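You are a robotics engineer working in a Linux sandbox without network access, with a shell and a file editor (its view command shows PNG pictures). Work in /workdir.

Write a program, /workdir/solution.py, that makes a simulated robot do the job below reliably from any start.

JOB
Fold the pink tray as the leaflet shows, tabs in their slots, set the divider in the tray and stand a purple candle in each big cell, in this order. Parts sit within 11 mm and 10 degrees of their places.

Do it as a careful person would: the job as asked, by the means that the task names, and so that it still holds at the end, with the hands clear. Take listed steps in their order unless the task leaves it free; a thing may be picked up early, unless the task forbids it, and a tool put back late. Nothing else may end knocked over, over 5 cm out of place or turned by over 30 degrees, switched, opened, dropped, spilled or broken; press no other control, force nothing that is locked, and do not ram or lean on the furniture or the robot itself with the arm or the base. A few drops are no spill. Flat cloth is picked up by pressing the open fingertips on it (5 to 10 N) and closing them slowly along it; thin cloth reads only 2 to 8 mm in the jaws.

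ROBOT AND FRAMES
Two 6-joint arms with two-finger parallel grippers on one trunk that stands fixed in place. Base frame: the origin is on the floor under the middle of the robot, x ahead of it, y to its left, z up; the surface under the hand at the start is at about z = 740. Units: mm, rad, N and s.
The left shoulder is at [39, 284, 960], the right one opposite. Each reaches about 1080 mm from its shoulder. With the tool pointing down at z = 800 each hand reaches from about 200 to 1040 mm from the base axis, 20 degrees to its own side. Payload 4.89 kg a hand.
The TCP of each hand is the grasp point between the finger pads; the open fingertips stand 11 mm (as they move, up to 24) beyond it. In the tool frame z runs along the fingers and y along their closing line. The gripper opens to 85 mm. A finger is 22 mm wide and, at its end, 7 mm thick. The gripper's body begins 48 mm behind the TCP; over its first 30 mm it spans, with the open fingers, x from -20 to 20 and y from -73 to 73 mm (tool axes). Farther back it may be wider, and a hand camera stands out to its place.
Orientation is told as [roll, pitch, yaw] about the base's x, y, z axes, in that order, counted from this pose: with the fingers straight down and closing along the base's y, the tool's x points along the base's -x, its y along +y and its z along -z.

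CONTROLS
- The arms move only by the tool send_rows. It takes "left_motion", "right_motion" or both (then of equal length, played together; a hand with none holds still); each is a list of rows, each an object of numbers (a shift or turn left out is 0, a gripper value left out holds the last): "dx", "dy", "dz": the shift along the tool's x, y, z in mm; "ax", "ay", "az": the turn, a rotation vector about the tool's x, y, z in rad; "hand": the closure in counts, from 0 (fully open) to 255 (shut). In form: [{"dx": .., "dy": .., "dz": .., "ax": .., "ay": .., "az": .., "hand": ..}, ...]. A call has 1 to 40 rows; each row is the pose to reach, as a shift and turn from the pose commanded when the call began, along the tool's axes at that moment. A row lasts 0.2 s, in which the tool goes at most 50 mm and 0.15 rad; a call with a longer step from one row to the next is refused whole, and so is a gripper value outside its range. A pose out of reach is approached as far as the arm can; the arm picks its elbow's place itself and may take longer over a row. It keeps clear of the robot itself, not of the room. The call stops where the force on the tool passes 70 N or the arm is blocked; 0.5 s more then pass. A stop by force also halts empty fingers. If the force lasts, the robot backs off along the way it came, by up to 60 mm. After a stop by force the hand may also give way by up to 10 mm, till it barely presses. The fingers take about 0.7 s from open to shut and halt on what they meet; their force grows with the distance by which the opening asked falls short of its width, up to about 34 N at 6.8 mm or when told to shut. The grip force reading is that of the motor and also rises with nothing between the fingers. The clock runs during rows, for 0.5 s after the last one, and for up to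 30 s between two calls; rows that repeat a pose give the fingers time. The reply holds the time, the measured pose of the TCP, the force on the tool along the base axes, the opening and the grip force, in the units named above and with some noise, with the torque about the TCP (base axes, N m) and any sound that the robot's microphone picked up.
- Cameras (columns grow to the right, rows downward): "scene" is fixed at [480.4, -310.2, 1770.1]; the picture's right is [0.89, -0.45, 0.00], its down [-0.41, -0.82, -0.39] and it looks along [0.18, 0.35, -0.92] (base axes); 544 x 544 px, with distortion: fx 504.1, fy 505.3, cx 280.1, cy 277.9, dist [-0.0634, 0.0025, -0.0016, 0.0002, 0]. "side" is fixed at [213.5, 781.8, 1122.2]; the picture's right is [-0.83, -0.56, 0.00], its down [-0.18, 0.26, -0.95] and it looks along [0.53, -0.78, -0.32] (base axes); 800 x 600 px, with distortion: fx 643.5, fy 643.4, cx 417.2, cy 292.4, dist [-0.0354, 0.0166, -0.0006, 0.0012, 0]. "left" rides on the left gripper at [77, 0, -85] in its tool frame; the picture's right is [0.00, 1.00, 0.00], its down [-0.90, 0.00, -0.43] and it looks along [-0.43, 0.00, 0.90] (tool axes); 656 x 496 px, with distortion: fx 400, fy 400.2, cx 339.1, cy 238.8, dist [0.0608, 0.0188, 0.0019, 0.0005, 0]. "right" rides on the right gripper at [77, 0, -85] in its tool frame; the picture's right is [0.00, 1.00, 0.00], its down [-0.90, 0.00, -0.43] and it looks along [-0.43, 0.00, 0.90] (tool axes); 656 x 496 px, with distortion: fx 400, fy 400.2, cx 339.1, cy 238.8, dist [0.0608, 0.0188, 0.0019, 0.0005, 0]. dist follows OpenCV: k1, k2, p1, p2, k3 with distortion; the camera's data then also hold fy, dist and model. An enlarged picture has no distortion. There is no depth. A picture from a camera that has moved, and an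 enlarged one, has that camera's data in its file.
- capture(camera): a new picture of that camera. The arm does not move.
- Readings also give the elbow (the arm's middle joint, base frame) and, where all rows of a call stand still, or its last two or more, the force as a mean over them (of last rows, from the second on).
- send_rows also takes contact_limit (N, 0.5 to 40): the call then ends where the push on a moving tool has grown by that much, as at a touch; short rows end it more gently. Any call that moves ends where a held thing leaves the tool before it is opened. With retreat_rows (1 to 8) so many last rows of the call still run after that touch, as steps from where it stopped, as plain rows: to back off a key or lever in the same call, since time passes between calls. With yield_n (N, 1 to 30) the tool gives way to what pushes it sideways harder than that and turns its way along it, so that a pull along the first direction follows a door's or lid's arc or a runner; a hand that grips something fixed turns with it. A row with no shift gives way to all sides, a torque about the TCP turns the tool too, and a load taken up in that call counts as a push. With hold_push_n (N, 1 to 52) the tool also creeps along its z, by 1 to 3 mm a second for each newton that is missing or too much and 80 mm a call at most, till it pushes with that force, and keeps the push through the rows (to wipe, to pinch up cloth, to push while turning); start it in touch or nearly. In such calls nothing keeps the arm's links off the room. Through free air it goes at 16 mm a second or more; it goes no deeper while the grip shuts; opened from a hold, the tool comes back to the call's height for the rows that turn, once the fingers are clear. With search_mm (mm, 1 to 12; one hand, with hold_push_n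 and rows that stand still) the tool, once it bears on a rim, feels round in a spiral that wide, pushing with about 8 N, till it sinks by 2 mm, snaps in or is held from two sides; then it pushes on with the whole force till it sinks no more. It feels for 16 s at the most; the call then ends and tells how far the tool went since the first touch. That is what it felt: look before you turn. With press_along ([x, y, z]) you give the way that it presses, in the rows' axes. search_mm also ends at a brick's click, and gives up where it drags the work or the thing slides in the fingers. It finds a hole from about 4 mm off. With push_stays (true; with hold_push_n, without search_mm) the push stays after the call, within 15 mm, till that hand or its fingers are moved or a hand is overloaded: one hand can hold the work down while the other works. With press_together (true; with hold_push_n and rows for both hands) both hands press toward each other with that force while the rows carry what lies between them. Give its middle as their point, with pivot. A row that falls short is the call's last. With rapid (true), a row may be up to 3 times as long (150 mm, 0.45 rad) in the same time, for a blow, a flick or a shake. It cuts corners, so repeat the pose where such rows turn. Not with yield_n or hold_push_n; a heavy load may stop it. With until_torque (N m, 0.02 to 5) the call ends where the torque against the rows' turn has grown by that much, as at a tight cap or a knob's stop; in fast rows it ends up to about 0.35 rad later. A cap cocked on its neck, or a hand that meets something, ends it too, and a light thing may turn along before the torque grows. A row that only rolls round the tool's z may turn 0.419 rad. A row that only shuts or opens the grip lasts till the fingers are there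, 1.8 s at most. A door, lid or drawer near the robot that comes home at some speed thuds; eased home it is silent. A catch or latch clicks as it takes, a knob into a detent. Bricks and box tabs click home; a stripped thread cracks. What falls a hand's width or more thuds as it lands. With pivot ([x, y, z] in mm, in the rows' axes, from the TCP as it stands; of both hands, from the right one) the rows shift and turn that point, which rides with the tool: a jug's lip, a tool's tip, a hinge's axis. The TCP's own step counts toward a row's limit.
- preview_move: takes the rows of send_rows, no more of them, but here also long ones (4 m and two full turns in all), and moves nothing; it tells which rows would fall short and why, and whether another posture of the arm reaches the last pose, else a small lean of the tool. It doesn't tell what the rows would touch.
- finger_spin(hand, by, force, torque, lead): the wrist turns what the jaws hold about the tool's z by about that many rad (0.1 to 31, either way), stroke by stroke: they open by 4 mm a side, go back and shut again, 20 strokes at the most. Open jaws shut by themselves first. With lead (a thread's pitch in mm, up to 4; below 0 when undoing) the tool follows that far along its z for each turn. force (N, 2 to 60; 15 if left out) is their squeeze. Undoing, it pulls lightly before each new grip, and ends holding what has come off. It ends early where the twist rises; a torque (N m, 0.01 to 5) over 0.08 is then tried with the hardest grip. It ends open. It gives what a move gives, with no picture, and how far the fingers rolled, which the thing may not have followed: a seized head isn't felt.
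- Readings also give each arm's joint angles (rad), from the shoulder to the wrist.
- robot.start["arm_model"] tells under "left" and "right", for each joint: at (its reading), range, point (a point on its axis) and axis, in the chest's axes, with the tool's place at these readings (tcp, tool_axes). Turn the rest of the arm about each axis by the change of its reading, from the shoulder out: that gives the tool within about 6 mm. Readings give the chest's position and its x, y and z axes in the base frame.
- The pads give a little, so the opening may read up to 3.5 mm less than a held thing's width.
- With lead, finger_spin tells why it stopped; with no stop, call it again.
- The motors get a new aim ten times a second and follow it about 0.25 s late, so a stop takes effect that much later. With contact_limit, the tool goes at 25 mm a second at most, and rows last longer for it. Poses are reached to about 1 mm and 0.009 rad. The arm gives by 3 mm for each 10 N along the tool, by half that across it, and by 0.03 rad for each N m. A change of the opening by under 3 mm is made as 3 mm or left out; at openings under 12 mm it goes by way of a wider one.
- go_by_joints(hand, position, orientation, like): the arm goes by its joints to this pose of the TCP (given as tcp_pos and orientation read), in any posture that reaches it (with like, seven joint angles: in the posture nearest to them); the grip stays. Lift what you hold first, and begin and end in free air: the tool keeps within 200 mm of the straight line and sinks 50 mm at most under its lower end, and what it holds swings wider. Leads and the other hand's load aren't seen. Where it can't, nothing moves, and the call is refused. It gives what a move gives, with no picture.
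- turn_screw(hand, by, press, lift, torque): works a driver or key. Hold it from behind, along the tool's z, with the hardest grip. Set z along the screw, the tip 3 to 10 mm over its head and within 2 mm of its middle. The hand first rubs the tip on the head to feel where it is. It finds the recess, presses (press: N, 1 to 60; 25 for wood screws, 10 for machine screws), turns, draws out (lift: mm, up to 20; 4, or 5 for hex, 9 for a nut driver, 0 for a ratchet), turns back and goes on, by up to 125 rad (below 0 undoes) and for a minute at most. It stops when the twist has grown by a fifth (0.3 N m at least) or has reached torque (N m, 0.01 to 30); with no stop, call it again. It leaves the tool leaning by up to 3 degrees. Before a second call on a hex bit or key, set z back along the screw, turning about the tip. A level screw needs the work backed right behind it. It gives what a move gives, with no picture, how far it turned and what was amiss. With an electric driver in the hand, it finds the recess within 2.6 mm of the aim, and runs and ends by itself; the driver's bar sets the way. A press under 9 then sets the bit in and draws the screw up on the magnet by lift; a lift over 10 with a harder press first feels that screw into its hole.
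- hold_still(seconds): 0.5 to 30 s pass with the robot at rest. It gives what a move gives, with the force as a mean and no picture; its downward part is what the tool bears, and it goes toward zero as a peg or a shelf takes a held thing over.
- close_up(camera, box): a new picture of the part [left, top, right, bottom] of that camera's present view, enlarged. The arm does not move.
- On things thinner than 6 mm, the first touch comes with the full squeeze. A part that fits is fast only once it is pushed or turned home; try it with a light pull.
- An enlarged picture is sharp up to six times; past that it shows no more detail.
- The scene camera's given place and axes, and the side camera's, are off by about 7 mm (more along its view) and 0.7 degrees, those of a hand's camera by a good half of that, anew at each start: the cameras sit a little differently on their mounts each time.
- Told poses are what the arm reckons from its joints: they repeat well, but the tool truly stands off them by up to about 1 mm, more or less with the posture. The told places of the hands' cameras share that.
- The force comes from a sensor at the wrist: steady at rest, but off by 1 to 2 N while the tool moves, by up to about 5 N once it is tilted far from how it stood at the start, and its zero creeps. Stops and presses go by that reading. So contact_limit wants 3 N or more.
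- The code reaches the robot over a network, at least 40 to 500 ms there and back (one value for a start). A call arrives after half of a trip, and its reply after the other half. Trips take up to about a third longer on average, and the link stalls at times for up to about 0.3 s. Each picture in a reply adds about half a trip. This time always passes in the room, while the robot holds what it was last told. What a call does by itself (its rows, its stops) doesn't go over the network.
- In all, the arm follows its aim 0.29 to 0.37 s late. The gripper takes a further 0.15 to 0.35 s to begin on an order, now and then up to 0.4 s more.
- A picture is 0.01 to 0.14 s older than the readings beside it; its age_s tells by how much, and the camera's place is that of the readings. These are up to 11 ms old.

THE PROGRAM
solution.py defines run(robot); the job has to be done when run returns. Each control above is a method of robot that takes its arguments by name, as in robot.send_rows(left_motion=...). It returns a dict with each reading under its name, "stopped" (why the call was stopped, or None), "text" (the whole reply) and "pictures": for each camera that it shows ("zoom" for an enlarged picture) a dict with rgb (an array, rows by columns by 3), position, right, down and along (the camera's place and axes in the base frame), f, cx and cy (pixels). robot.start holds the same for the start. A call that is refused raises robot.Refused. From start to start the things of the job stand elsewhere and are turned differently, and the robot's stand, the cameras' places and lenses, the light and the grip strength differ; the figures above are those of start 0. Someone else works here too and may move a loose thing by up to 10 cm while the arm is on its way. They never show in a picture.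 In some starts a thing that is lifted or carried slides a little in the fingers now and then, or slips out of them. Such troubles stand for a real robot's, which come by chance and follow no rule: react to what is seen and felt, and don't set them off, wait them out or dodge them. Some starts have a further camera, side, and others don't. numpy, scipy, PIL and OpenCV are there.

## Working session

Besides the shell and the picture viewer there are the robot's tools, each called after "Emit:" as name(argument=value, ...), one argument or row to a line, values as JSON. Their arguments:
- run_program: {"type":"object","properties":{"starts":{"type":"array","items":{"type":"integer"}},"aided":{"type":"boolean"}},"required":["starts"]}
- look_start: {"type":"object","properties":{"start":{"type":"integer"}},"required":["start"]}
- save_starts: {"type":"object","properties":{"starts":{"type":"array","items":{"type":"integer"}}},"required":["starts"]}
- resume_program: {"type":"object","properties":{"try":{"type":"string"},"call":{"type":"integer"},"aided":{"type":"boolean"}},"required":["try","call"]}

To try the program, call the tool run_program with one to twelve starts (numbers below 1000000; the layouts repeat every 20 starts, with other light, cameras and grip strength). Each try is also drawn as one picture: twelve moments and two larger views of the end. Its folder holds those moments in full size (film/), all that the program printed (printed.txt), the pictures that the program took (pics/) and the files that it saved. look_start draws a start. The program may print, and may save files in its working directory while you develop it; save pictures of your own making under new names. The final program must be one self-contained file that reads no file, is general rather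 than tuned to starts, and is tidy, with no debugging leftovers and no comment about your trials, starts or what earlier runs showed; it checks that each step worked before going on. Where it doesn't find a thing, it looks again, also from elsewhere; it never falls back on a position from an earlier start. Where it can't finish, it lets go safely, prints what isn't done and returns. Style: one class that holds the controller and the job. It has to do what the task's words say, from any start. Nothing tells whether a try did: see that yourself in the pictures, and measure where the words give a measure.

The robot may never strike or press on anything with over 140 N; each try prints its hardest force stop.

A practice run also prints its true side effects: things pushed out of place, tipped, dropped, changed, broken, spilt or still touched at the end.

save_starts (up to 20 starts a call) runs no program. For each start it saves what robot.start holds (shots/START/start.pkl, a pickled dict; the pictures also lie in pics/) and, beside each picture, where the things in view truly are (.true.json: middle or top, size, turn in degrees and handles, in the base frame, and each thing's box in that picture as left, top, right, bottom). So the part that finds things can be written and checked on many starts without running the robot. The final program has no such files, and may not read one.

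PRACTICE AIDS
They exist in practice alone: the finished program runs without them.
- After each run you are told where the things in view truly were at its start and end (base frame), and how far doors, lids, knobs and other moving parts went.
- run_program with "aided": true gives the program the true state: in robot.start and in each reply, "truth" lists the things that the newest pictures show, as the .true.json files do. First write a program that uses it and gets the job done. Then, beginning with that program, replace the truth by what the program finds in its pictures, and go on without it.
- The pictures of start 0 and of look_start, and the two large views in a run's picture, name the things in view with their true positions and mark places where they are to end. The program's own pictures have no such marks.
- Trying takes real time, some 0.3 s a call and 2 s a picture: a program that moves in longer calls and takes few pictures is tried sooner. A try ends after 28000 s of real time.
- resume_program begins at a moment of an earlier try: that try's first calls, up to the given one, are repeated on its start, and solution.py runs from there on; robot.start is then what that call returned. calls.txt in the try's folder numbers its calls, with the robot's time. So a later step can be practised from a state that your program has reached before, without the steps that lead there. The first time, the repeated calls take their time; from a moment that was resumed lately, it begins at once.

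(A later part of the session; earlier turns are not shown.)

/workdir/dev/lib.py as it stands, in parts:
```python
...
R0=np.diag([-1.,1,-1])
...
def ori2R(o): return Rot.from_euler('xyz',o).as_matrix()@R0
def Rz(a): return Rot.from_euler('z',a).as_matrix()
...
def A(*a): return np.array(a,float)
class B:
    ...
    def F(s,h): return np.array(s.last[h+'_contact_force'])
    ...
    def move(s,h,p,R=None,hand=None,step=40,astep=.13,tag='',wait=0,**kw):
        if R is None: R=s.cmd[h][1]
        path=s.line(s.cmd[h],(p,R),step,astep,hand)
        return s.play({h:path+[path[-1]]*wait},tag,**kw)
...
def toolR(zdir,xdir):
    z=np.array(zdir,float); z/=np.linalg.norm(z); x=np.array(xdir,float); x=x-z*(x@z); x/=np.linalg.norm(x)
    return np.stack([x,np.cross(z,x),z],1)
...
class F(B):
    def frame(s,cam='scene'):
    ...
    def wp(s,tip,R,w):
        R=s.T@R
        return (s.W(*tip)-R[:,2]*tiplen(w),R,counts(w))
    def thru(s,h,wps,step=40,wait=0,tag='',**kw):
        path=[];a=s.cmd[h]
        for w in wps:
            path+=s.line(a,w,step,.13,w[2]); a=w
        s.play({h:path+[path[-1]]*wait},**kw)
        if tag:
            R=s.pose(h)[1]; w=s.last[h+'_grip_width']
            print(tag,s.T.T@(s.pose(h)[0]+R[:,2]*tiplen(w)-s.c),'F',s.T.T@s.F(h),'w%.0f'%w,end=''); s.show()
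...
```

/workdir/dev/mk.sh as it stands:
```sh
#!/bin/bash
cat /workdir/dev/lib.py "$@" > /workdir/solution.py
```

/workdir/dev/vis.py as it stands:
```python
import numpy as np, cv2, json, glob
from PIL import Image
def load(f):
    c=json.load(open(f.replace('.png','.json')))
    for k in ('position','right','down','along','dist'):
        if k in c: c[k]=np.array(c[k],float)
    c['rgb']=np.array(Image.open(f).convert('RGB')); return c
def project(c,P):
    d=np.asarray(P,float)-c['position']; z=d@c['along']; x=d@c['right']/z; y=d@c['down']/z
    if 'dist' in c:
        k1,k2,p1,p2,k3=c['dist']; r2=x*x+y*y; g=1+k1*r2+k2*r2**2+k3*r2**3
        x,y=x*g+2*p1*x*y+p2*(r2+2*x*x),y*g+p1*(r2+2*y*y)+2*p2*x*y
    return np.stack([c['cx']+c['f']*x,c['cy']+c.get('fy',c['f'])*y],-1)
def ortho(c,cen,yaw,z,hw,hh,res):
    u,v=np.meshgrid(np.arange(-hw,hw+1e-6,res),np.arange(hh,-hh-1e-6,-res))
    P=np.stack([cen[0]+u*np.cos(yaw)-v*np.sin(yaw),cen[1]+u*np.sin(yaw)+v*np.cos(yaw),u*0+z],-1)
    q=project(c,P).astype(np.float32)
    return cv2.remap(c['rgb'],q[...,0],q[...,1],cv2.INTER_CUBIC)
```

View /tmp/o.png

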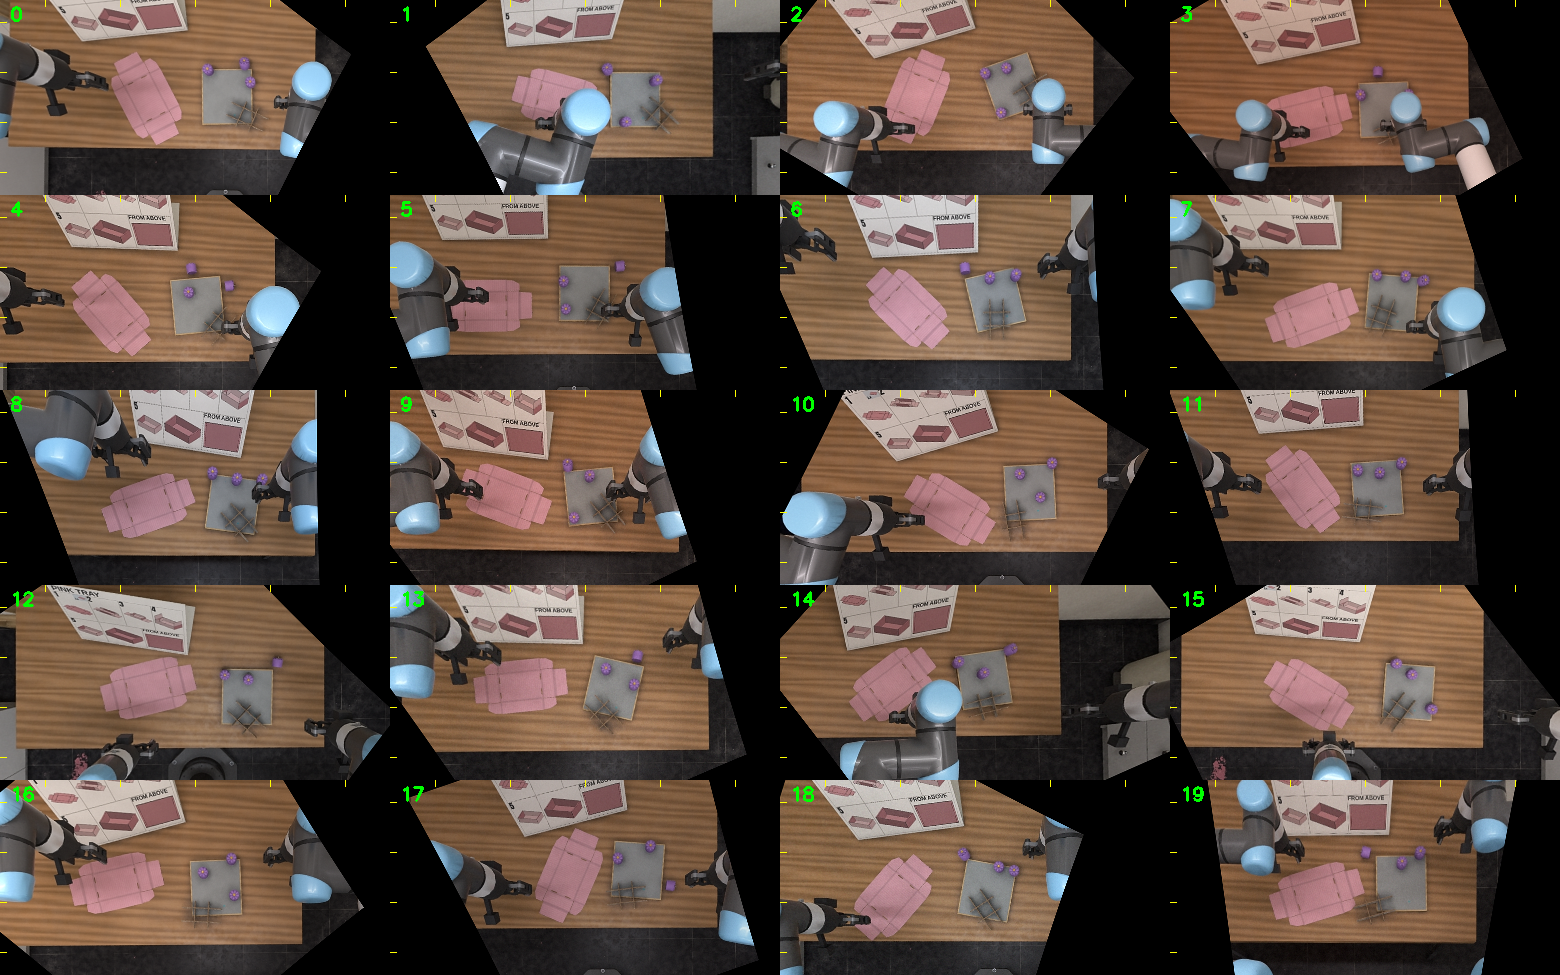

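```bash
cd /workdir; sed -n '/^def slide/,$p;/^def run/,$p' runs/011_start17/solution.py | awk '!s[$0]++' | head -40; python - <<'EOF'
import json,glob,numpy as np
for i in range(20):
    T={}
    seen=[]
    for f in glob.glob(f'shots/{i}/pics/*.true.json'):
        t=json.load(open(f))
        for x in (t if isinstance(t,list) else t['things']):
            if 'now' in x: continue
            k=(x['name'],tuple(x['centre']))
            T[k]=x
    o=[]
    for k,x in sorted(T.items()):
        o.append('%s(%d,%d,%d y%d t%d)'%(x['name'].split()[-1][:3],*x['centre'],x['yaw'],x['tilt']))
    print(i,' '.join(o))
EOF
```

```text
def run(robot):
    b=F(robot)
    V=toolR([0,0,-1],[0,1,0]); t=25*D; Tl=toolR([0,-np.sin(t),-np.cos(t)],[0,1,0])
    def drag(R,w,u,dz,dx,dy,da=0):
        b.frame('side')
        b.thru('left',[b.wp((u,0,50),R,w),b.wp((u,0,dz+10),R,w)])
        b.thru('left',[b.wp((u,0,dz),R,w)],step=3,wait=2,tag='press')
        b.c=b.W(u,0,0)+A(dx,dy,0); b.T=Rz(da*D)@b.T
        b.move('left',*b.wp((0,0,dz),R,w)[:2],step=10,astep=.06,wait=2,tag='slid')
        print('>>> want',b.W(-u,0,0),'%.1f'%(b.yaw/D+da))
        b.thru('left',[b.wp((0,0,15),R,w)],step=5);b.thru('left',[b.wp((0,0,50),R,w)])
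    drag(V,0,0,-2,0,100)
    drag(Tl,0,0,2,-50,0)
    drag(toolR([0,0,-1],[-1,0,0]),85.2,-160,-1,0,0,-15)
    drag(V,0,-160,-1,0,60)
    # edge push
    b.frame('side')
    b.thru('left',[b.wp((-160,70,50),V,0),b.wp((-160,70,-.7),V,0)],step=10,wait=2,tag='down')
    b.thru('left',[b.wp((-160,-20,-.7),V,0)],step=10,wait=2,tag='push')
    b.thru('left',[b.wp((-160,-15,50),V,0)])
0 can(749,-224,773 y178 t0) can(796,-60,773 y-64 t0) can(826,-200,766 y-106 t29) boa(697,-131,746 y-89 t0) div(616,-213,762 y67 t0) tra(688,191,741 y-152 t0)
1 can(580,-162,773 y-12 t0) can(740,-282,773 y-50 t0) can(788,-94,766 y123 t28) boa(670,-210,746 y-90 t0) div(606,-302,762 y-133 t0) tra(673,92,741 y-105 t0)
2 can(635,-116,773 y-130 t0) can(788,-54,773 y16 t0) can(809,-136,773 y-50 t0) boa(743,-160,746 y-70 t0) div(727,-240,762 y-59 t0) tra(704,226,741 y158 t0)
3 can(712,-187,773 y-14 t0) can(712,-1,773 y129 t0) can(810,-68,759 y-91 t88) boa(660,-91,746 y-89 t0) div(576,-128,762 y112 t0) tra(636,227,741 y104 t0)
4 can(708,13,773 y-38 t0) can(738,-148,759 y-175 t88) can(808,4,759 y-80 t88) div(579,-103,762 y-40 t0) tra(633,324,741 y41 t0)
5 can(614,68,773 y108 t0) can(721,77,773 y-51 t0) can(783,-146,759 y-173 t88) boa(680,-6,746 y-90 t0) div(614,-68,762 y-29 t0) tra(634,387,741 y90 t0)
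6 can(753,-52,773 y-149 t0) can(764,-153,773 y126 t0) can(798,44,759 y-93 t88) boa(675,-77,746 y-76 t0) div(595,-80,762 y1 t0) tra(644,271,741 y46 t0) lea(951,207,873 y-87 t0)
7 can(755,-224,766 y-179 t29) can(769,-152,773 y57 t0) can(774,-41,773 y123 t0) boa(672,-99,746 y-95 t0) div(616,-60,762 y161 t0) tra(624,220,741 y-70 t0) lea(984,312,873 y-90 t0)
8 can(729,-258,773 y-21 t0) can(732,-161,773 y-49 t0) can(755,-66,773 y51 t0) boa(641,-149,746 y-98 t0) div(565,-172,762 y44 t0) tra(638,191,741 y-70 t0)
9 can(563,45,773 y-51 t0) can(726,-13,773 y100 t0) can(772,73,766 y-66 t28) div(585,-87,762 y40 t0) tra(651,325,741 y-110 t0)
10 can(653,-263,773 y165 t0) can(742,-184,773 y116 t0) can(784,-308,773 y94 t0) div(563,-158,762 y10 t0) tra(609,97,741 y-121 t0)
11 can(751,-57,773 y-131 t0) can(762,28,773 y-86 t0) can(789,-142,773 y105 t0) boa(697,-49,746 y-86 t0) div(601,10,762 y83 t0) tra(697,249,741 y-143 t0)
12 can(714,-222,773 y-71 t0) can(733,-132,773 y-23 t0) can(782,-338,760 y-93 t88) div(557,-217,762 y-133 t0) tra(679,169,741 y104 t0)
13 can(690,-183,773 y-40 t0) can(751,-76,773 y26 t0) can(807,-199,759 y-103 t88) boa(684,-103,746 y-103 t0) div(577,-66,762 y43 t11) tra(698,264,741 y-85 t0)
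14 can(733,-7,773 y120 t0) can(777,89,773 y27 t0) can(827,-121,766 y22 t29) boa(714,-18,746 y-82 t0) div(608,-24,762 y-76 t0) tra(702,345,741 y-54 t0)
15 can(602,-257,773 y151 t0) can(737,-179,773 y-74 t0) can(779,-118,773 y179 t0) boa(667,-174,746 y-94 t0) div(587,-128,762 y144 t0) tra(653,224,741 y59 t0)
16 can(629,-159,773 y169 t0) can(717,-40,773 y-78 t0) can(770,-149,773 y139 t0) boa(664,-88,746 y-88 t0) div(556,-32,762 y87 t0) tra(688,309,741 y103 t0)
17 can(653,-342,759 y-6 t88) can(756,-136,773 y170 t0) can(801,-261,773 y42 t0) boa(715,-213,746 y-94 t0) div(614,-168,762 y96 t0) tra(698,60,741 y-23 t0)
18 can(713,-153,773 y91 t0) can(728,-94,773 y74 t0) can(780,43,766 y90 t28) div(563,-42,762 y-146 t0) tra(614,328,741 y-41 t0)
19 can(736,-128,773 y-69 t0) can(775,-198,773 y-71 t0) can(783,14,759 y170 t88) boa(666,-129,746 y-89 t0) div(562,-24,759 y104 t7) tra(626,205,741 y107 t0)
```

```bash
cd /workdir; cat > /tmp/a.py <<'EOF'
import sys,pickle; sys.path.insert(0,'dev')
from vis import *
s=pickle.load(open('shots/17/start.pkl','rb'))
print([k for k in s]); 
m=s['arm_model']; print({k:(v if k not in('left',) else '') for k,v in m.items()})
print({k:(v if k!='rgb' else 0) for k,v in s['pictures']['left'].items()})
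P=np.load('dev/traypose.npy')
def ch(c,pts):
    q=project(c,pts); H,W=c['rgb'].shape[:2]; ok=(q[:,0]>3)&(q[:,0]<W-3)&(q[:,1]>3)&(q[:,1]<min(H-3,310 if W==656 else 999))
    if ok.sum()<5: return '        -          '
    v=np.median(cv2.blur(c['rgb'],(3,3))[q[ok,1].astype(int),q[ok,0].astype(int)],0)+1
    return '(%3d %5.2f %5.2f)'%(v[1],np.log(v[0]/v[1]),np.log(v[2]/v[1]))
rng=np.random.default_rng(0)
for i in range(0,20,1):
  for cam in('left','right'):
    c=load(f'shots/{i}/pics/000_{cam}.png'); T=json.load(open(f'shots/{i}/pics/000_{cam}.true.json'))
    T=T if isinstance(T,list) else T['things']
    g=rng.uniform(-1,1,(200,3))
    o=[ch(c,np.r_[P[i,:2],742]+g*[45,45,0])]
    f=c['rgb'][:310].reshape(-1,3)+1.; a=np.log(f[:,0]/f[:,1]); b=np.log(f[:,2]/f[:,1]); w=(a>.2)&(b<-.2)
    o.append('(%3d %5.2f %5.2f) sd %.2f %.2f'%(np.median(f[w,1]),np.median(a[w]),np.median(b[w]),a[w].std(),b[w].std()) if w.sum()>100 else '-')
    for n,r in(('candle board',50),('blossom candle',8)):
        t=[x for x in T if x['name']==n]; o.append(ch(c,np.array(t[0]['centre'])+g*[r,r,0]+[0,0,7]) if t else '-')
    if i%2==0: print(i,cam[0],*o)
EOF
python /tmp/a.py
```

```text
['stopped', 'text', 'time_s', 'left_tcp_pos', 'left_orientation', 'left_contact_force', 'left_moment', 'left_grip_width', 'left_finger_force', 'left_joint angles', 'left_elbow', 'right_tcp_pos', 'right_orientation', 'right_contact_force', 'right_moment', 'right_grip_width', 'right_finger_force', 'right_joint angles', 'right_elbow', 'chest position', 'chest axes', 'pictures', 'arm_model']
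{'left': '', 'right': {'at': [-0.19705, 0.10838, 0.0, 1.70833, 1.81759, 1.57237, -0.1967], 'range': [[-2.96706, 2.96706], [-1.65806, 1.95477], [0.0, 0.0], [0.03491, 2.86234], [-1.15192, 4.76475], [-2.96706, 2.96706], [-3.05433, 3.05433]], 'point': [[60.0, -420.0, 0.0], [87.0, -284.7, 0.0], [87.0, -284.7, 0.0], [106.5, -422.1, 422.5], [479.3, -496.6, 327.1], [504.2, -372.0, 327.1], [602.3, -391.8, 227.2]], 'axis': [[0.0, 0.0, 1.0], [0.1957, 0.9807, 0.0], [0.0, 0.0, 0.0], [0.1957, 0.9807, 0.0], [-0.1957, -0.9807, 0.0], [-0.9807, 0.1957, -0.0009], [0.0006, -0.0017, -1.0]], 'slides': [False, False, False, False, False, False, False], 'tcp': [602.4, -392.0, 85.1], 'tool_axes': [[-1.0, 0.0003, -0.0006], [0.0003, 1.0, -0.0017], [0.0006, -0.0017, -1.0]]}}
{'position': array([ 507.7,  157.7, 1105.4]), 'right': array([1.3e-03, 1.0e+00, 9.0e-04]), 'down': array([ 0.9028, -0.0015,  0.4301]), 'along': array([ 4.301e-01,  3.000e-04, -9.028e-01]), 'f': 400.0, 'cx': 339.1, 'cy': 238.8, 'fy': 400.2, 'dist': array([0.0608, 0.0188, 0.0019, 0.0005, 0.    ]), 'model': 'radial', 'age_s': 0.053, 'rgb': 0}
0 l (109  0.37  0.04) ( 83  0.32 -0.36) sd 0.02 0.05 (125  0.02 -0.02) ( 88  0.33  0.44)
0 r         -           ( 91  0.30 -0.32) sd 0.03 0.05 (124  0.01 -0.01)         -          
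2 l (136  0.31  0.06) ( 96  0.28 -0.35) sd 0.02 0.04 (114  0.00 -0.01)         -          
2 r         -           (108  0.32 -0.37) sd 0.02 0.04 (136  0.04 -0.05)         -          
4 l (117  0.36  0.04) ( 88  0.31 -0.38) sd 0.02 0.04 -         -          
4 r         -           (100  0.33 -0.36) sd 0.03 0.05 - ( 94  0.37  0.43)
6 l (116  0.33  0.09) ( 79  0.30 -0.34) sd 0.02 0.04         -                   -          
6 r         -           ( 81  0.28 -0.33) sd 0.02 0.05 (106 -0.01  0.02) ( 85  0.31  0.50)
8 l (115  0.35  0.08) ( 84  0.31 -0.34) sd 0.02 0.05 (110  0.00  0.02) ( 87  0.32  0.46)
8 r         -           ( 80  0.28 -0.34) sd 0.03 0.05 (107 -0.02  0.00)         -          
10 l (129  0.39  0.02) (101  0.35 -0.38) sd 0.03 0.05 -         -          
10 r         -           (111  0.34 -0.35) sd 0.03 0.05 - (112  0.35  0.35)
12 l (138  0.30  0.09) (104  0.26 -0.30) sd 0.02 0.04 -         -          
12 r         -           ( 92  0.27 -0.31) sd 0.02 0.04 - ( 99  0.28  0.35)
14 l (137  0.35  0.03) (100  0.33 -0.37) sd 0.02 0.04 (130  0.04 -0.03)         -          
14 r         -           ( 97  0.30 -0.36) sd 0.02 0.04 (126  0.01 -0.02)         -          
16 l ( 92  0.41  0.07) ( 79  0.34 -0.34) sd 0.03 0.05         -                   -          
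16 r         -           (104  0.30 -0.32) sd 0.02 0.05 (145  0.01  0.00)         -          
18 l (130  0.33  0.07) ( 99  0.30 -0.34) sd 0.02 0.04 -         -          
18 r         -           ( 99  0.29 -0.30) sd 0.02 0.05 -         -          
```

```bash
cd /workdir; cat > dev/e11.py <<'EOF'
def run(robot):
    b=F(robot); b.frame('scene')
    T={}
    for t in b.tl: T.setdefault(t['name'],[]).append(t)
    P=ori2R([0,-.44,0]); 
    if P[0,2]<0: P=ori2R([0,.44,0])
    def look(h,p,hgt,R=P):
        c=A(p[0],p[1],740+hgt); b.move(h,c-R@A(77,0,-85),R,wait=1); r=robot.capture(camera=h)
        return r
    print(robot.preview_move(right_motion=[{'dx':-700},{'dx':-100,'az':3.3}]))
    b.move('left',A(500,560,1050))
    look('right',T['card divider'][0]['centre'],210)
    for c in T['blossom candle']:
        if c['tilt']>10: look('right',c['centre'],170)
    b.move('right',A(500,-450,1050),R0)
    for w,f,d in ((85.2,-1,A(0,40,0)),(85.2,-6,A(-30,0,0)),(70,-3,A(0,-30,0))):
        b.frame('side'); R=toolR([0,0,-1],[-1,0,0]); u=-110
        b.thru('left',[b.wp((u,0,90),R,w),b.wp((u,0,10),R,w)])
        b.thru('left',[b.wp((u,0,f),R,w)],step=3,wait=2,tag='press')
        c0,y0=b.c.copy(),b.yaw; da=-np.sign(b.yaw)*20*D
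        b.c=b.c+d; b.T=Rz(da)@b.T
        b.thru('left',[b.wp((u,0,f),R,w)],step=8,wait=2,tag='slid')
        print('>>> want',b.c,'%.1f'%((y0+da)/D))
        b.thru('left',[b.wp((u,0,90),R,w)]);b.thru('left',[b.wp((u,0,90),R,w)])
    b.frame('side')
EOF
dev/mk.sh dev/e11.py
```

```text
(no output)
```

Emit:
run_program(
  starts=[19,14],
  aided=true,
)

```text
start 19: the program ran to its end; ended at 51 s after 27 calls; force stops 0; side effects: none; picture: runs/023_start19/film.png
truly, at the start (base frame, mm): pink tray middle [626.0, 205.0, 741.0], turned 107.0 degrees; card divider middle [562.0, -24.0, 759.0], turned 104.0 degrees; blossom candle middle [783.0, 14.0, 759.0], turned 170.0 degrees; blossom candle middle [736.0, -128.0, 773.0], turned -69.0 degrees; blossom candle middle [775.0, -198.0, 773.0], turned -71.0 degrees; pink tray right outer wall middle [594.0, 310.0, 741.0], turned to 0.0 degrees (shut 90.0, open 0.0); pink tray right front ear middle [669.0, 331.0, 741.0], turned to -0.0 degrees (shut 90.0, open 0.0); pink tray right wall top middle [587.0, 334.0, 741.0], turned to -0.0 degrees (shut 90.0, open 0.0); pink tray front wall middle [702.0, 228.0, 741.0], turned to -0.0 degrees (shut 90.0, open 0.0); pink tray right inner wall middle [579.0, 359.0, 741.0], turned to -0.0 degrees (shut 90.0, open 0.0); pink tray right back ear middle [520.0, 285.0, 741.0], turned to -0.0 degrees (shut 90.0, open 0.0); pink tray back wall middle [550.0, 182.0, 741.0], turned to -0.0 degrees (shut 90.0, open 0.0); pink tray left outer wall middle [658.0, 100.0, 741.0], turned to 0.0 degrees (shut 90.0, open 0.0); pink tray left front ear middle [732.0, 125.0, 741.0], turned to -0.0 degrees (shut 90.0, open 0.0); candle board middle [666.0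, -129.0, 746.0], turned -89.0 degrees; pink tray left wall top middle [666.0, 75.0, 741.0], turned to -0.0 degrees (shut 90.0, open 0.0)
truly, at the end (base frame, mm): pink tray middle [602.0, 213.0, 741.0], turned 159.0 degrees; card divider middle [562.0, -24.0, 759.0], turned 104.0 degrees; blossom candle middle [783.0, 14.0, 759.0], turned 170.0 degrees; blossom candle middle [736.0, -128.0, 773.0], turned -69.0 degrees; blossom candle middle [775.0, -198.0, 773.0], turned -71.0 degrees; pink tray right outer wall middle [500.0, 252.0, 741.0], turned to -0.0 degrees (shut 90.0, open 0.0); pink tray right wall top middle [476.0, 262.0, 741.0], turned to 1.3 degrees (shut 90.0, open 0.0); pink tray right inner wall middle [452.0, 271.0, 742.0], turned to -0.0 degrees (shut 90.0, open 0.0); pink tray right back ear middle [474.0, 179.0, 741.0], turned to 0.1 degrees (shut 90.0, open 0.0); pink tray right front ear middle [530.0, 325.0, 741.0], turned to 0.1 degrees (shut 90.0, open 0.0); pink tray back wall middle [573.0, 139.0, 741.0], turned to 0.1 degrees (shut 90.0, open 0.0); pink tray front wall middle [631.0, 287.0, 741.0], turned to 0.0 degrees (shut 90.0, open 0.0); pink tray left outer wall middle [704.0, 173.0, 741.0], turned to 0.0 degrees (shut 90.0, open 0.0); pink tray left back ear middle [674.0, 101.0, 741.0], turned to 0.0 degrees (shut 90.0, open 0.0); pink tray left front ear middle [731.0, 247.0, 741.0], turned to 0.0 degrees (shut 90.0, open 0.0); pink tray left wall top middle [728.0, 164.0, 741.0], turned to -0.0 degrees (shut 90.0, open 0.0)
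truly, parts that move: pink tray right outer wall turns from 90 (shut) to 0 (open) degrees: 0 at the start, 0 to 0 on the way, -0 at the end; pink tray right front ear turns from 90 (shut) to 0 (open) degrees: -0 at the start, -0 to 0.1 on the way, 0.1 at the end; pink tray right wall top turns from 90 (shut) to 0 (open) degrees: -0 at the start, -0 to 1.3 on the way, 1.3 at the end; pink tray front wall turns from 90 (shut) to 0 (open) degrees: -0 at the start, -0 to -0 on the way, 0 at the end; pink tray right inner wall turns from 90 (shut) to 0 (open) degrees: -0 at the start, -0 to -0 on the way, -0 at the end; pink tray right back ear turns from 90 (shut) to 0 (open) degrees: -0 at the start, -0 to 0.1 on the way, 0.1 at the end; pink tray back wall turns from 90 (shut) to 0 (open) degrees: -0 at the start, -0 to 0.1 on the way, 0.1 at the end; pink tray left outer wall turns from 90 (shut) to 0 (open) degrees: 0 at the start, 0 to 0 on the way, 0 at the end
0, 741.0], 'handles': [[575.0, 373.0, 741.0]], 'moves': 'turns', 'axis': [0.96, 0.29, 0.0], 'pivot': [586.0, 336.0, 741.0], 'now': -0.0, 'shut_open': [90.0, 0.0]}, {'name': 'pink tray right back ear', 'centre': [520.0, 285.0, 741.0], 'handles': [[518.0, 305.0, 741.0]], 'moves': 'turns', 'axis': [0.96, 0.29, 0.0], 'pivot': [525.0, 261.0, 741.0], 'now': -0.0, 'shut_open': [90.0, 0.0]}, {'name': 'pink tray back wall', 'centre': [550.0, 182.0, 741.0], 'moves': 'turns', 'axis': [-0.29, 0.96, 0.0], 'pivot': [572.0, 189.0, 741.0], 'now': -0.0, 'shut_open': [90.0, 0.0]}, {'name': 'pink tray left outer wall', 'centre': [658.0, 100.0, 741.0], 'moves': 'turns', 'axis': [-0.96, -0.29, 0.0], 'pivot': [651.0, 123.0, 741.0], 'now': 0.0, 'shut_open': [90.0, 0.0]}, {'name': 'pink tray left front ear', 'centre': [732.0, 125.0,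 741.0], 'handles': [[734.0, 105.0, 741.0]], 'moves': 'turns', 'axis': [-0.96, -0.29, 0.0], 'pivot': [727.0, 148.0, 741.0], 'now': -0.0, 'shut_open': [90.0, 0.0]}, {'name': 'candle board', 'centre': [666.0, -129.0, 746.0], 'size': [200.0, 220.0, 13.0], 'yaw': -89.0, 'tilt': 0, 'foot_top_z': [740.0, 753.0]}, {'name': 'pink tray left wall top', 'centre': [666.0, 75.0, 741.0], 'moves': 'turns', 'axis': [-0.96, -0.29, 0.0], 'pivot': [665.0, 78.0, 741.0], 'now': -0.0, 'shut_open': [90.0, 0.0]}], 'pictures': {}}
frame [626. 205. 740.] -73.0 True
    tray [626.0, 205.0, 741.0] 107.0 tilt 0
press [-110.4   -0.5    1.4] F [-0.2 -1.2  6.4] w85    tray [626.0, 205.0, 741.0] 107.0 tilt 0
slid [-109.8    0.2    1.2] F [ 2.1 -0.5  4.8] w86    tray [628.0, 239.0, 741.0] 123.0 tilt 0
>>> want [626. 245. 740.] -53.0
frame [628.  239.4 740. ] -57.4 True
    tray [628.0, 239.0, 741.0] 123.0 tilt 0
press [-110.9   -0.4    1. ] F [-2.6 -3.9 17.4] w86    tray [628.0, 239.0, 741.0] 123.0 tilt 0
slid [-108.5    2.6    0. ] F [ 2.3  3.  12.5] w87    rwt=1 tray [603.0, 241.0, 741.0] 141.0 tilt 0
>>> want [598.  239.4 740. ] -37.4
frame [601.6 241.  740. ] -39.2 True
    rwt=1 tray [602.0, 241.0, 741.0] 141.0 tilt 0
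press [-110.7   -0.3    1.1] F [-2.4 -1.  10.7] w71    rwt=1 tray [602.0, 241.0, 741.0] 141.0 tilt 0
slid [-109.7    2.2    1. ] F [0.2 4.3 9.5] w71    rwt=1 tray [603.0, 214.0, 741.0] 159.0 tilt 0
>>> want [601.6 211.  740. ] -19.2
 t=48.8 l p=[497.2 247.6 823.9] err=[ -0.5   0.4 -22.6] F=[-0.6 -0.2  0. ] w=69.2 stopped in row 3 (left hand): the held thing left the tool; the comman 
frame [602. 213. 740.] -21.1 True
    rwt=1 tray [602.0, 213.0, 741.0] 159.0 tilt 0

start 14: the program ran to its end; ended at 42 s after 27 calls; force stops 0; side effects: none; picture: runs/023_start14/film.png
truly, at the start (base frame, mm): pink tray middle [702.0, 345.0, 741.0], turned -54.0 degrees; card divider middle [608.0, -24.0, 762.0], turned -76.0 degrees; blossom candle middle [777.0, 89.0, 773.0], turned 27.0 degrees; blossom candle middle [733.0, -7.0, 773.0], turned 120.0 degrees; blossom candle middle [827.0, -121.0, 766.0], turned 22.0 degrees; pink tray left front ear middle [575.0, 385.0, 741.0], turned to -0.0 degrees (shut 90.0, open 0.0); pink tray front wall middle [638.0, 298.0, 741.0], turned to -0.0 degrees (shut 90.0, open 0.0); pink tray left outer wall middle [637.0, 433.0, 741.0], turned to 0.0 degrees (shut 90.0, open 0.0); pink tray left wall top middle [622.0, 454.0, 741.0], turned to -0.0 degrees (shut 90.0, open 0.0); pink tray left inner wall middle [607.0, 474.0, 741.0], turned to -0.0 degrees (shut 90.0, open 0.0); pink tray right front ear middle [703.0, 212.0, 741.0], turned to -0.0 degrees (shut 90.0, open 0.0); candle board middle [714.0, -18.0, 746.0], turned -82.0 degrees; pink tray left back ear middle [701.0, 478.0, 741.0], turned to 0.0 degrees (shut 90.0, open 0.0); pink tray right outer wall middle [767.0, 257.0, 741.0], turned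 to 0.0 degrees (shut 90.0, open 0.0); pink tray back wall middle [766.0, 392.0, 741.0], turned to -0.0 degrees (shut 90.0, open 0.0); pink tray right wall top middle [782.0, 236.0, 741.0], turned to -0.0 degrees (shut 90.0, open 0.0)
truly, at the end (base frame, mm): pink tray middle [674.0, 350.0, 741.0], turned -3.0 degrees; card divider middle [608.0, -24.0, 762.0], turned -76.0 degrees; blossom candle middle [777.0, 89.0, 773.0], turned 27.0 degrees; blossom candle middle [733.0, -7.0, 773.0], turned 120.0 degrees; blossom candle middle [827.0, -121.0, 766.0], turned 22.0 degrees; pink tray left outer wall middle [564.0, 355.0, 741.0], turned to -0.0 degrees (shut 90.0, open 0.0); pink tray left wall top middle [538.0, 357.0, 741.0], turned to 1.1 degrees (shut 90.0, open 0.0); pink tray left inner wall middle [513.0, 358.0, 742.0], turned to -0.0 degrees (shut 90.0, open 0.0); pink tray left front ear middle [562.0, 277.0, 741.0], turned to 0.1 degrees (shut 90.0, open 0.0); pink tray left back ear middle [570.0, 433.0, 741.0], turned to 0.1 degrees (shut 90.0, open 0.0); pink tray front wall middle [669.0, 270.0, 741.0], turned to 0.1 degrees (shut 90.0, open 0.0); pink tray back wall middle [678.0, 429.0, 741.0], turned to 0.0 degrees (shut 90.0, open 0.0); pink tray right outer wall middle [783.0, 344.0, 741.0], turned to 0.0 degrees (shut 90.0, open 0.0); pink tray right front ear middle [777.0, 266.0, 741.0], turned to 0.0 degrees (shut 90.0, open 0.0); pink tray right back ear middle [785.0, 422.0, 741.0], turned to 0.0 degrees (shut 90.0, open 0.0); pink tray right wall top middle [809.0, 343.0, 741.0], turned to 0.0 degrees (shut 90.0, open 0.0)
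truly, parts that move: pink tray left front ear turns from 90 (shut) to 0 (open) degrees: -0 at the start, -0 to 0.1 on the way, 0.1 at the end; pink tray front wall turns from 90 (shut) to 0 (open) degrees: -0 at the start, -0 to 0.1 on the way, 0.1 at the end; pink tray left outer wall turns from 90 (shut) to 0 (open) degrees: 0 at the start, 0 to 0 on the way, -0 at the end; pink tray left wall top turns from 90 (shut) to 0 (open) degrees: -0 at the start, -0 to 1.4 on the way, 1.1 at the end; pink tray left inner wall turns from 90 (shut) to 0 (open) degrees: -0 at the start, -0 to -0 on the way, -0 at the end; pink tray right front ear turns from 90 (shut) to 0 (open) degrees: -0 at the start, -0 to -0 on the way, 0 at the end; pink tray left back ear turns from 90 (shut) to 0 (open) degrees: 0 at the start, 0 to 0.1 on the way, 0.1 at the end; pink tray right outer wall turns from 90 (shut) to 0 (open) degrees: 0 at the start, 0 to 0 on the way, 0 at the end
], 'handles': [[598.0, 487.0, 741.0]], 'moves': 'turns', 'axis': [0.81, 0.59, 0.0], 'pivot': [620.0, 456.0, 741.0], 'now': -0.0, 'shut_open': [90.0, 0.0]}, {'name': 'pink tray right front ear', 'centre': [703.0, 212.0, 741.0], 'handles': [[718.0, 198.0, 741.0]], 'moves': 'turns', 'axis': [-0.81, -0.59, 0.0], 'pivot': [687.0, 230.0, 741.0], 'now': -0.0, 'shut_open': [90.0, 0.0]}, {'name': 'candle board', 'centre': [714.0, -18.0, 746.0], 'size': [200.0, 220.0, 13.0], 'yaw': -82.0, 'tilt': 0, 'foot_top_z': [740.0, 753.0]}, {'name': 'pink tray left back ear', 'centre': [701.0, 478.0, 741.0], 'handles': [[686.0, 491.0, 741.0]], 'moves': 'turns', 'axis': [0.81, 0.59, 0.0], 'pivot': [717.0, 459.0, 741.0], 'now': 0.0, 'shut_open': [90.0, 0.0]}, {'name': 'pink tray right outer wall', 'centre': [767.0, 257.0, 741.0], 'moves':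 'turns', 'axis': [-0.81, -0.59, 0.0], 'pivot': [753.0, 276.0, 741.0], 'now': 0.0, 'shut_open': [90.0, 0.0]}, {'name': 'pink tray back wall', 'centre': [766.0, 392.0, 741.0], 'moves': 'turns', 'axis': [0.59, -0.81, 0.0], 'pivot': [747.0, 378.0, 741.0], 'now': -0.0, 'shut_open': [90.0, 0.0]}, {'name': 'pink tray right wall top', 'centre': [782.0, 236.0, 741.0], 'moves': 'turns', 'axis': [-0.81, -0.59, 0.0], 'pivot': [781.0, 238.0, 741.0], 'now': -0.0, 'shut_open': [90.0, 0.0]}], 'pictures': {}}
frame [702.  344.9 740. ] -53.6 False
    tray [702.0, 345.0, 741.0] -54.0 tilt 0
press [-109.9    0.3    1.6] F [-1.3 -1.1  5.7] w85    tray [702.0, 345.0, 741.0] -54.0 tilt 0
slid [-108.6    1.1    1.4] F [ 2.4 -0.8  5.2] w86    tray [702.0, 377.0, 741.0] -39.0 tilt 0
>>> want [702.  384.9 740. ] -33.6
frame [702.  377.2 740. ] -38.6 False
    tray [702.0, 377.0, 741.0] -39.0 tilt 0
press [-109.7    0.5    1.3] F [-3.  -4.1 16.6] w86    tray [702.0, 377.0, 741.0] -39.0 tilt 0
slid [-107.3    2.8    0.7] F [ 3.4  4.2 13.4] w87    lwt=1 tray [676.0, 379.0, 741.0] -21.0 tilt 0
>>> want [672.  377.2 740. ] -18.6
 t=30.7 l p=[567.5 412.3 817.7] err=[ -0.2   0.1 -23.4] F=[-0.3 -0.5 -1.5] w=85.2 stopped in row 3 (left hand): the held thing left the tool; the comman 
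frame [674. 378. 740.] -21.1 False
    lwt=1 tray [674.0, 378.0, 741.0] -21.0 tilt 0
press [-109.5    0.3    1.5] F [-2.8 -0.9 11.5] w70    lwt=1 tray [674.0, 378.0, 741.0] -21.0 tilt 0
slid [-108.8    1.6    1.3] F [-0.2  3.6  9.8] w70    lwt=1 tray [674.0, 350.0, 741.0] -3.0 tilt 0
>>> want [674. 348. 740.] -1.1
frame [673.6 349.8 740. ] -2.9 False
    lwt=1 tray [674.0, 350.0, 741.0] -3.0 tilt 0
```

```bash
cd /workdir; head -c 1200 runs/023_start19/printed.txt; python - <<'EOF'
from PIL import Image
import glob
fs=[f for d in ('023_start19','023_start14') for f in sorted(glob.glob(f'runs/{d}/pics/*right.png')) if '000_' not in f]
print(fs)
S=Image.new('RGB',(1312,992))
for i,f in enumerate(fs[:4]): S.paste(Image.open(f),(i%2*656,i//2*496))
S.save('/tmp/o.png')
EOF
```

```text
frame [626. 205. 740.] -73.2 True
    tray [626.0, 205.0, 741.0] 107.0 tilt 0
{'stopped': None, 'text': 'right hand would fall short: row 1, 2 (row 1: joint 3 at its end (1 is at the shoulder); short by 460.0 mm and 0.0 rad; another posture of the arm reaches the last pose)', 'right hand would fall short': 'row 1, 2 (row 1: joint 3 at its end (1 is at the shoulder); short by 460.0 mm and 0.0 rad; another posture of the arm reaches the last pose)', 'truth': [{'name': 'pink tray', 'centre': [626.0, 205.0, 741.0], 'size': [171.0, 112.0, 2.0], 'yaw': 107.0, 'tilt': 0, 'foot_top_z': [740.0, 742.0]}, {'name': 'card divider', 'centre': [562.0, -24.0, 759.0], 'size': [156.0, 106.0, 18.0], 'yaw': 104.0, 'tilt': 7, 'foot_top_z': [739.0, 780.0]}, {'name': 'blossom candle', 'centre': [783.0, 14.0, 759.0], 'size': [40.0, 40.0, 40.0], 'yaw': 170.0, 'tilt': 88, 'foot_top_z': [731.0, 788.0]}, {'name': 'blossom candle', 'centre': [736.0, -128.0, 773.0], 'size': [40.0, 40.0, 40.0], 'yaw': -69.0, 'tilt': 0, 'foot_top_z':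 [753.0, 793.0]}, {'name': 'blossom candle', 'centre': [775.0, -198.0, 773.0], 'size': [40.0, 40.0, 40.0], 'yaw': -71.0, 'tilt': 0, 'foot_top_z': [753.0, 793.0]}, {'name': 'pink tray ['runs/023_start19/pics/006_right.png', 'runs/023_start19/pics/008_right.png', 'runs/023_start14/pics/006_right.png', 'runs/023_start14/pics/008_right.png']
```

View /tmp/o.png

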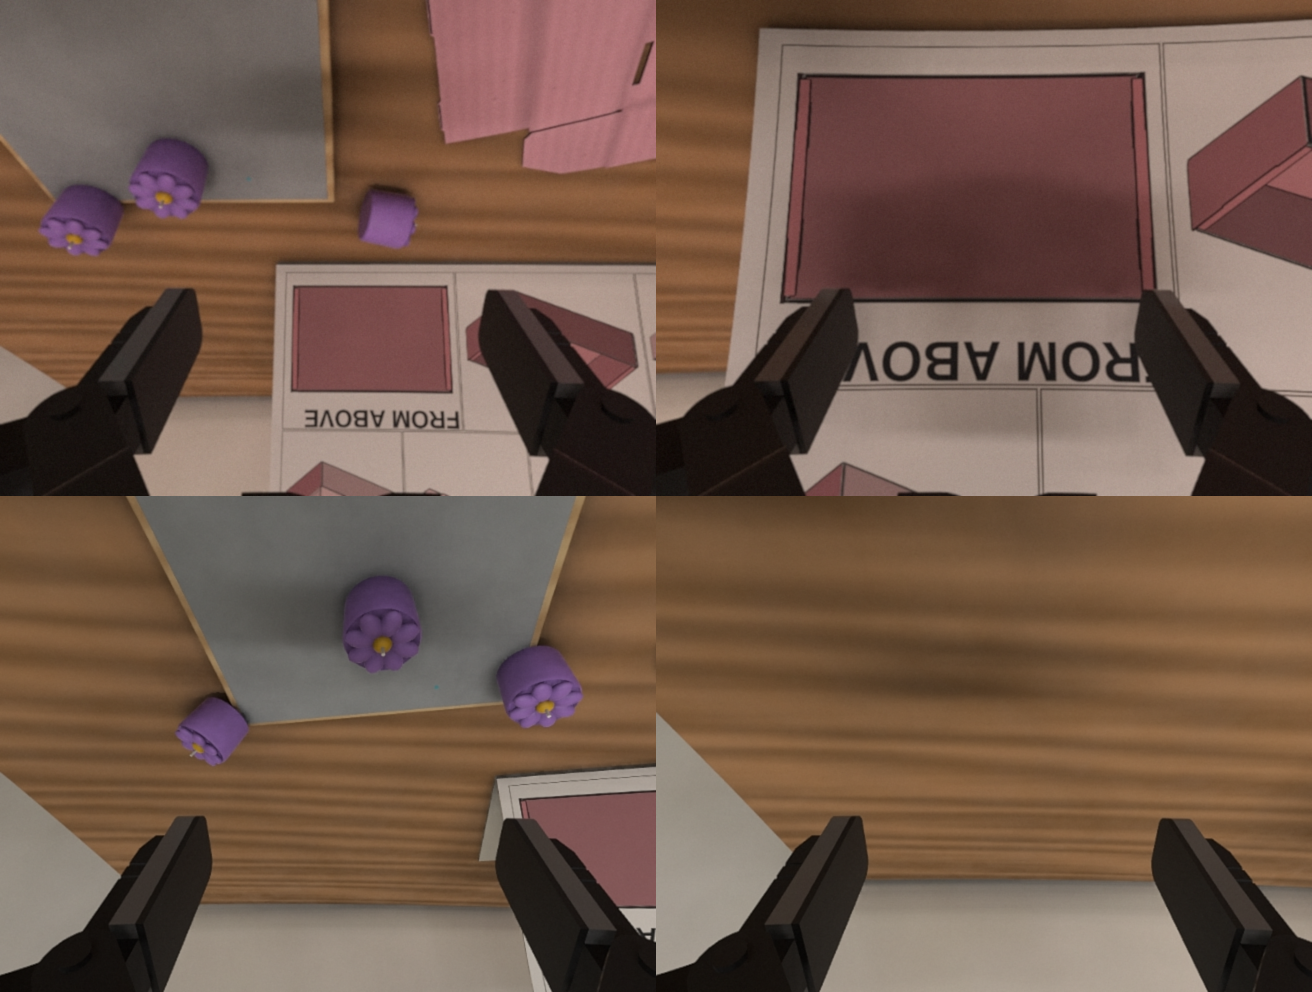

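```bash
cd /workdir; cat > /tmp/a.py <<'EOF'
import sys; sys.path.insert(0,'dev')
from vis import *
out=[]
for i in range(20):
  for cam in('left','right'):
    T=json.load(open(f'shots/{i}/pics/000_{cam}.true.json')); T=T if isinstance(T,list) else T['things']
    for t in T:
        if t['name']=='card divider':
            b=t['box']
            if b[0]>5 and b[1]>5 and b[2]<650 and b[3]<400: out.append((b[2]-b[0],i,cam,b))
out.sort(reverse=True); print(out)
S=Image.new('RGB',(1500,1000))
for k,(w,i,cam,b) in enumerate(out[:6]):
    cx,cy=(b[0]+b[2])//2,(b[1]+b[3])//2; r=int(max(b[2]-b[0],b[3]-b[1])*.56)
    S.paste(Image.open(f'shots/{i}/pics/000_{cam}.png').crop((cx-r,cy-r,cx+r,cy+r)).resize((500,500),Image.BICUBIC),(k%3*500,k//3*500))
S.save('/tmp/o.png')
EOF
python /tmp/a.py
```

```text
Traceback (most recent call last):
  File "/tmp/a.py", line 9, in <module>
    b=t['box']
      ~^^^^^^^
KeyError: 'box'
```

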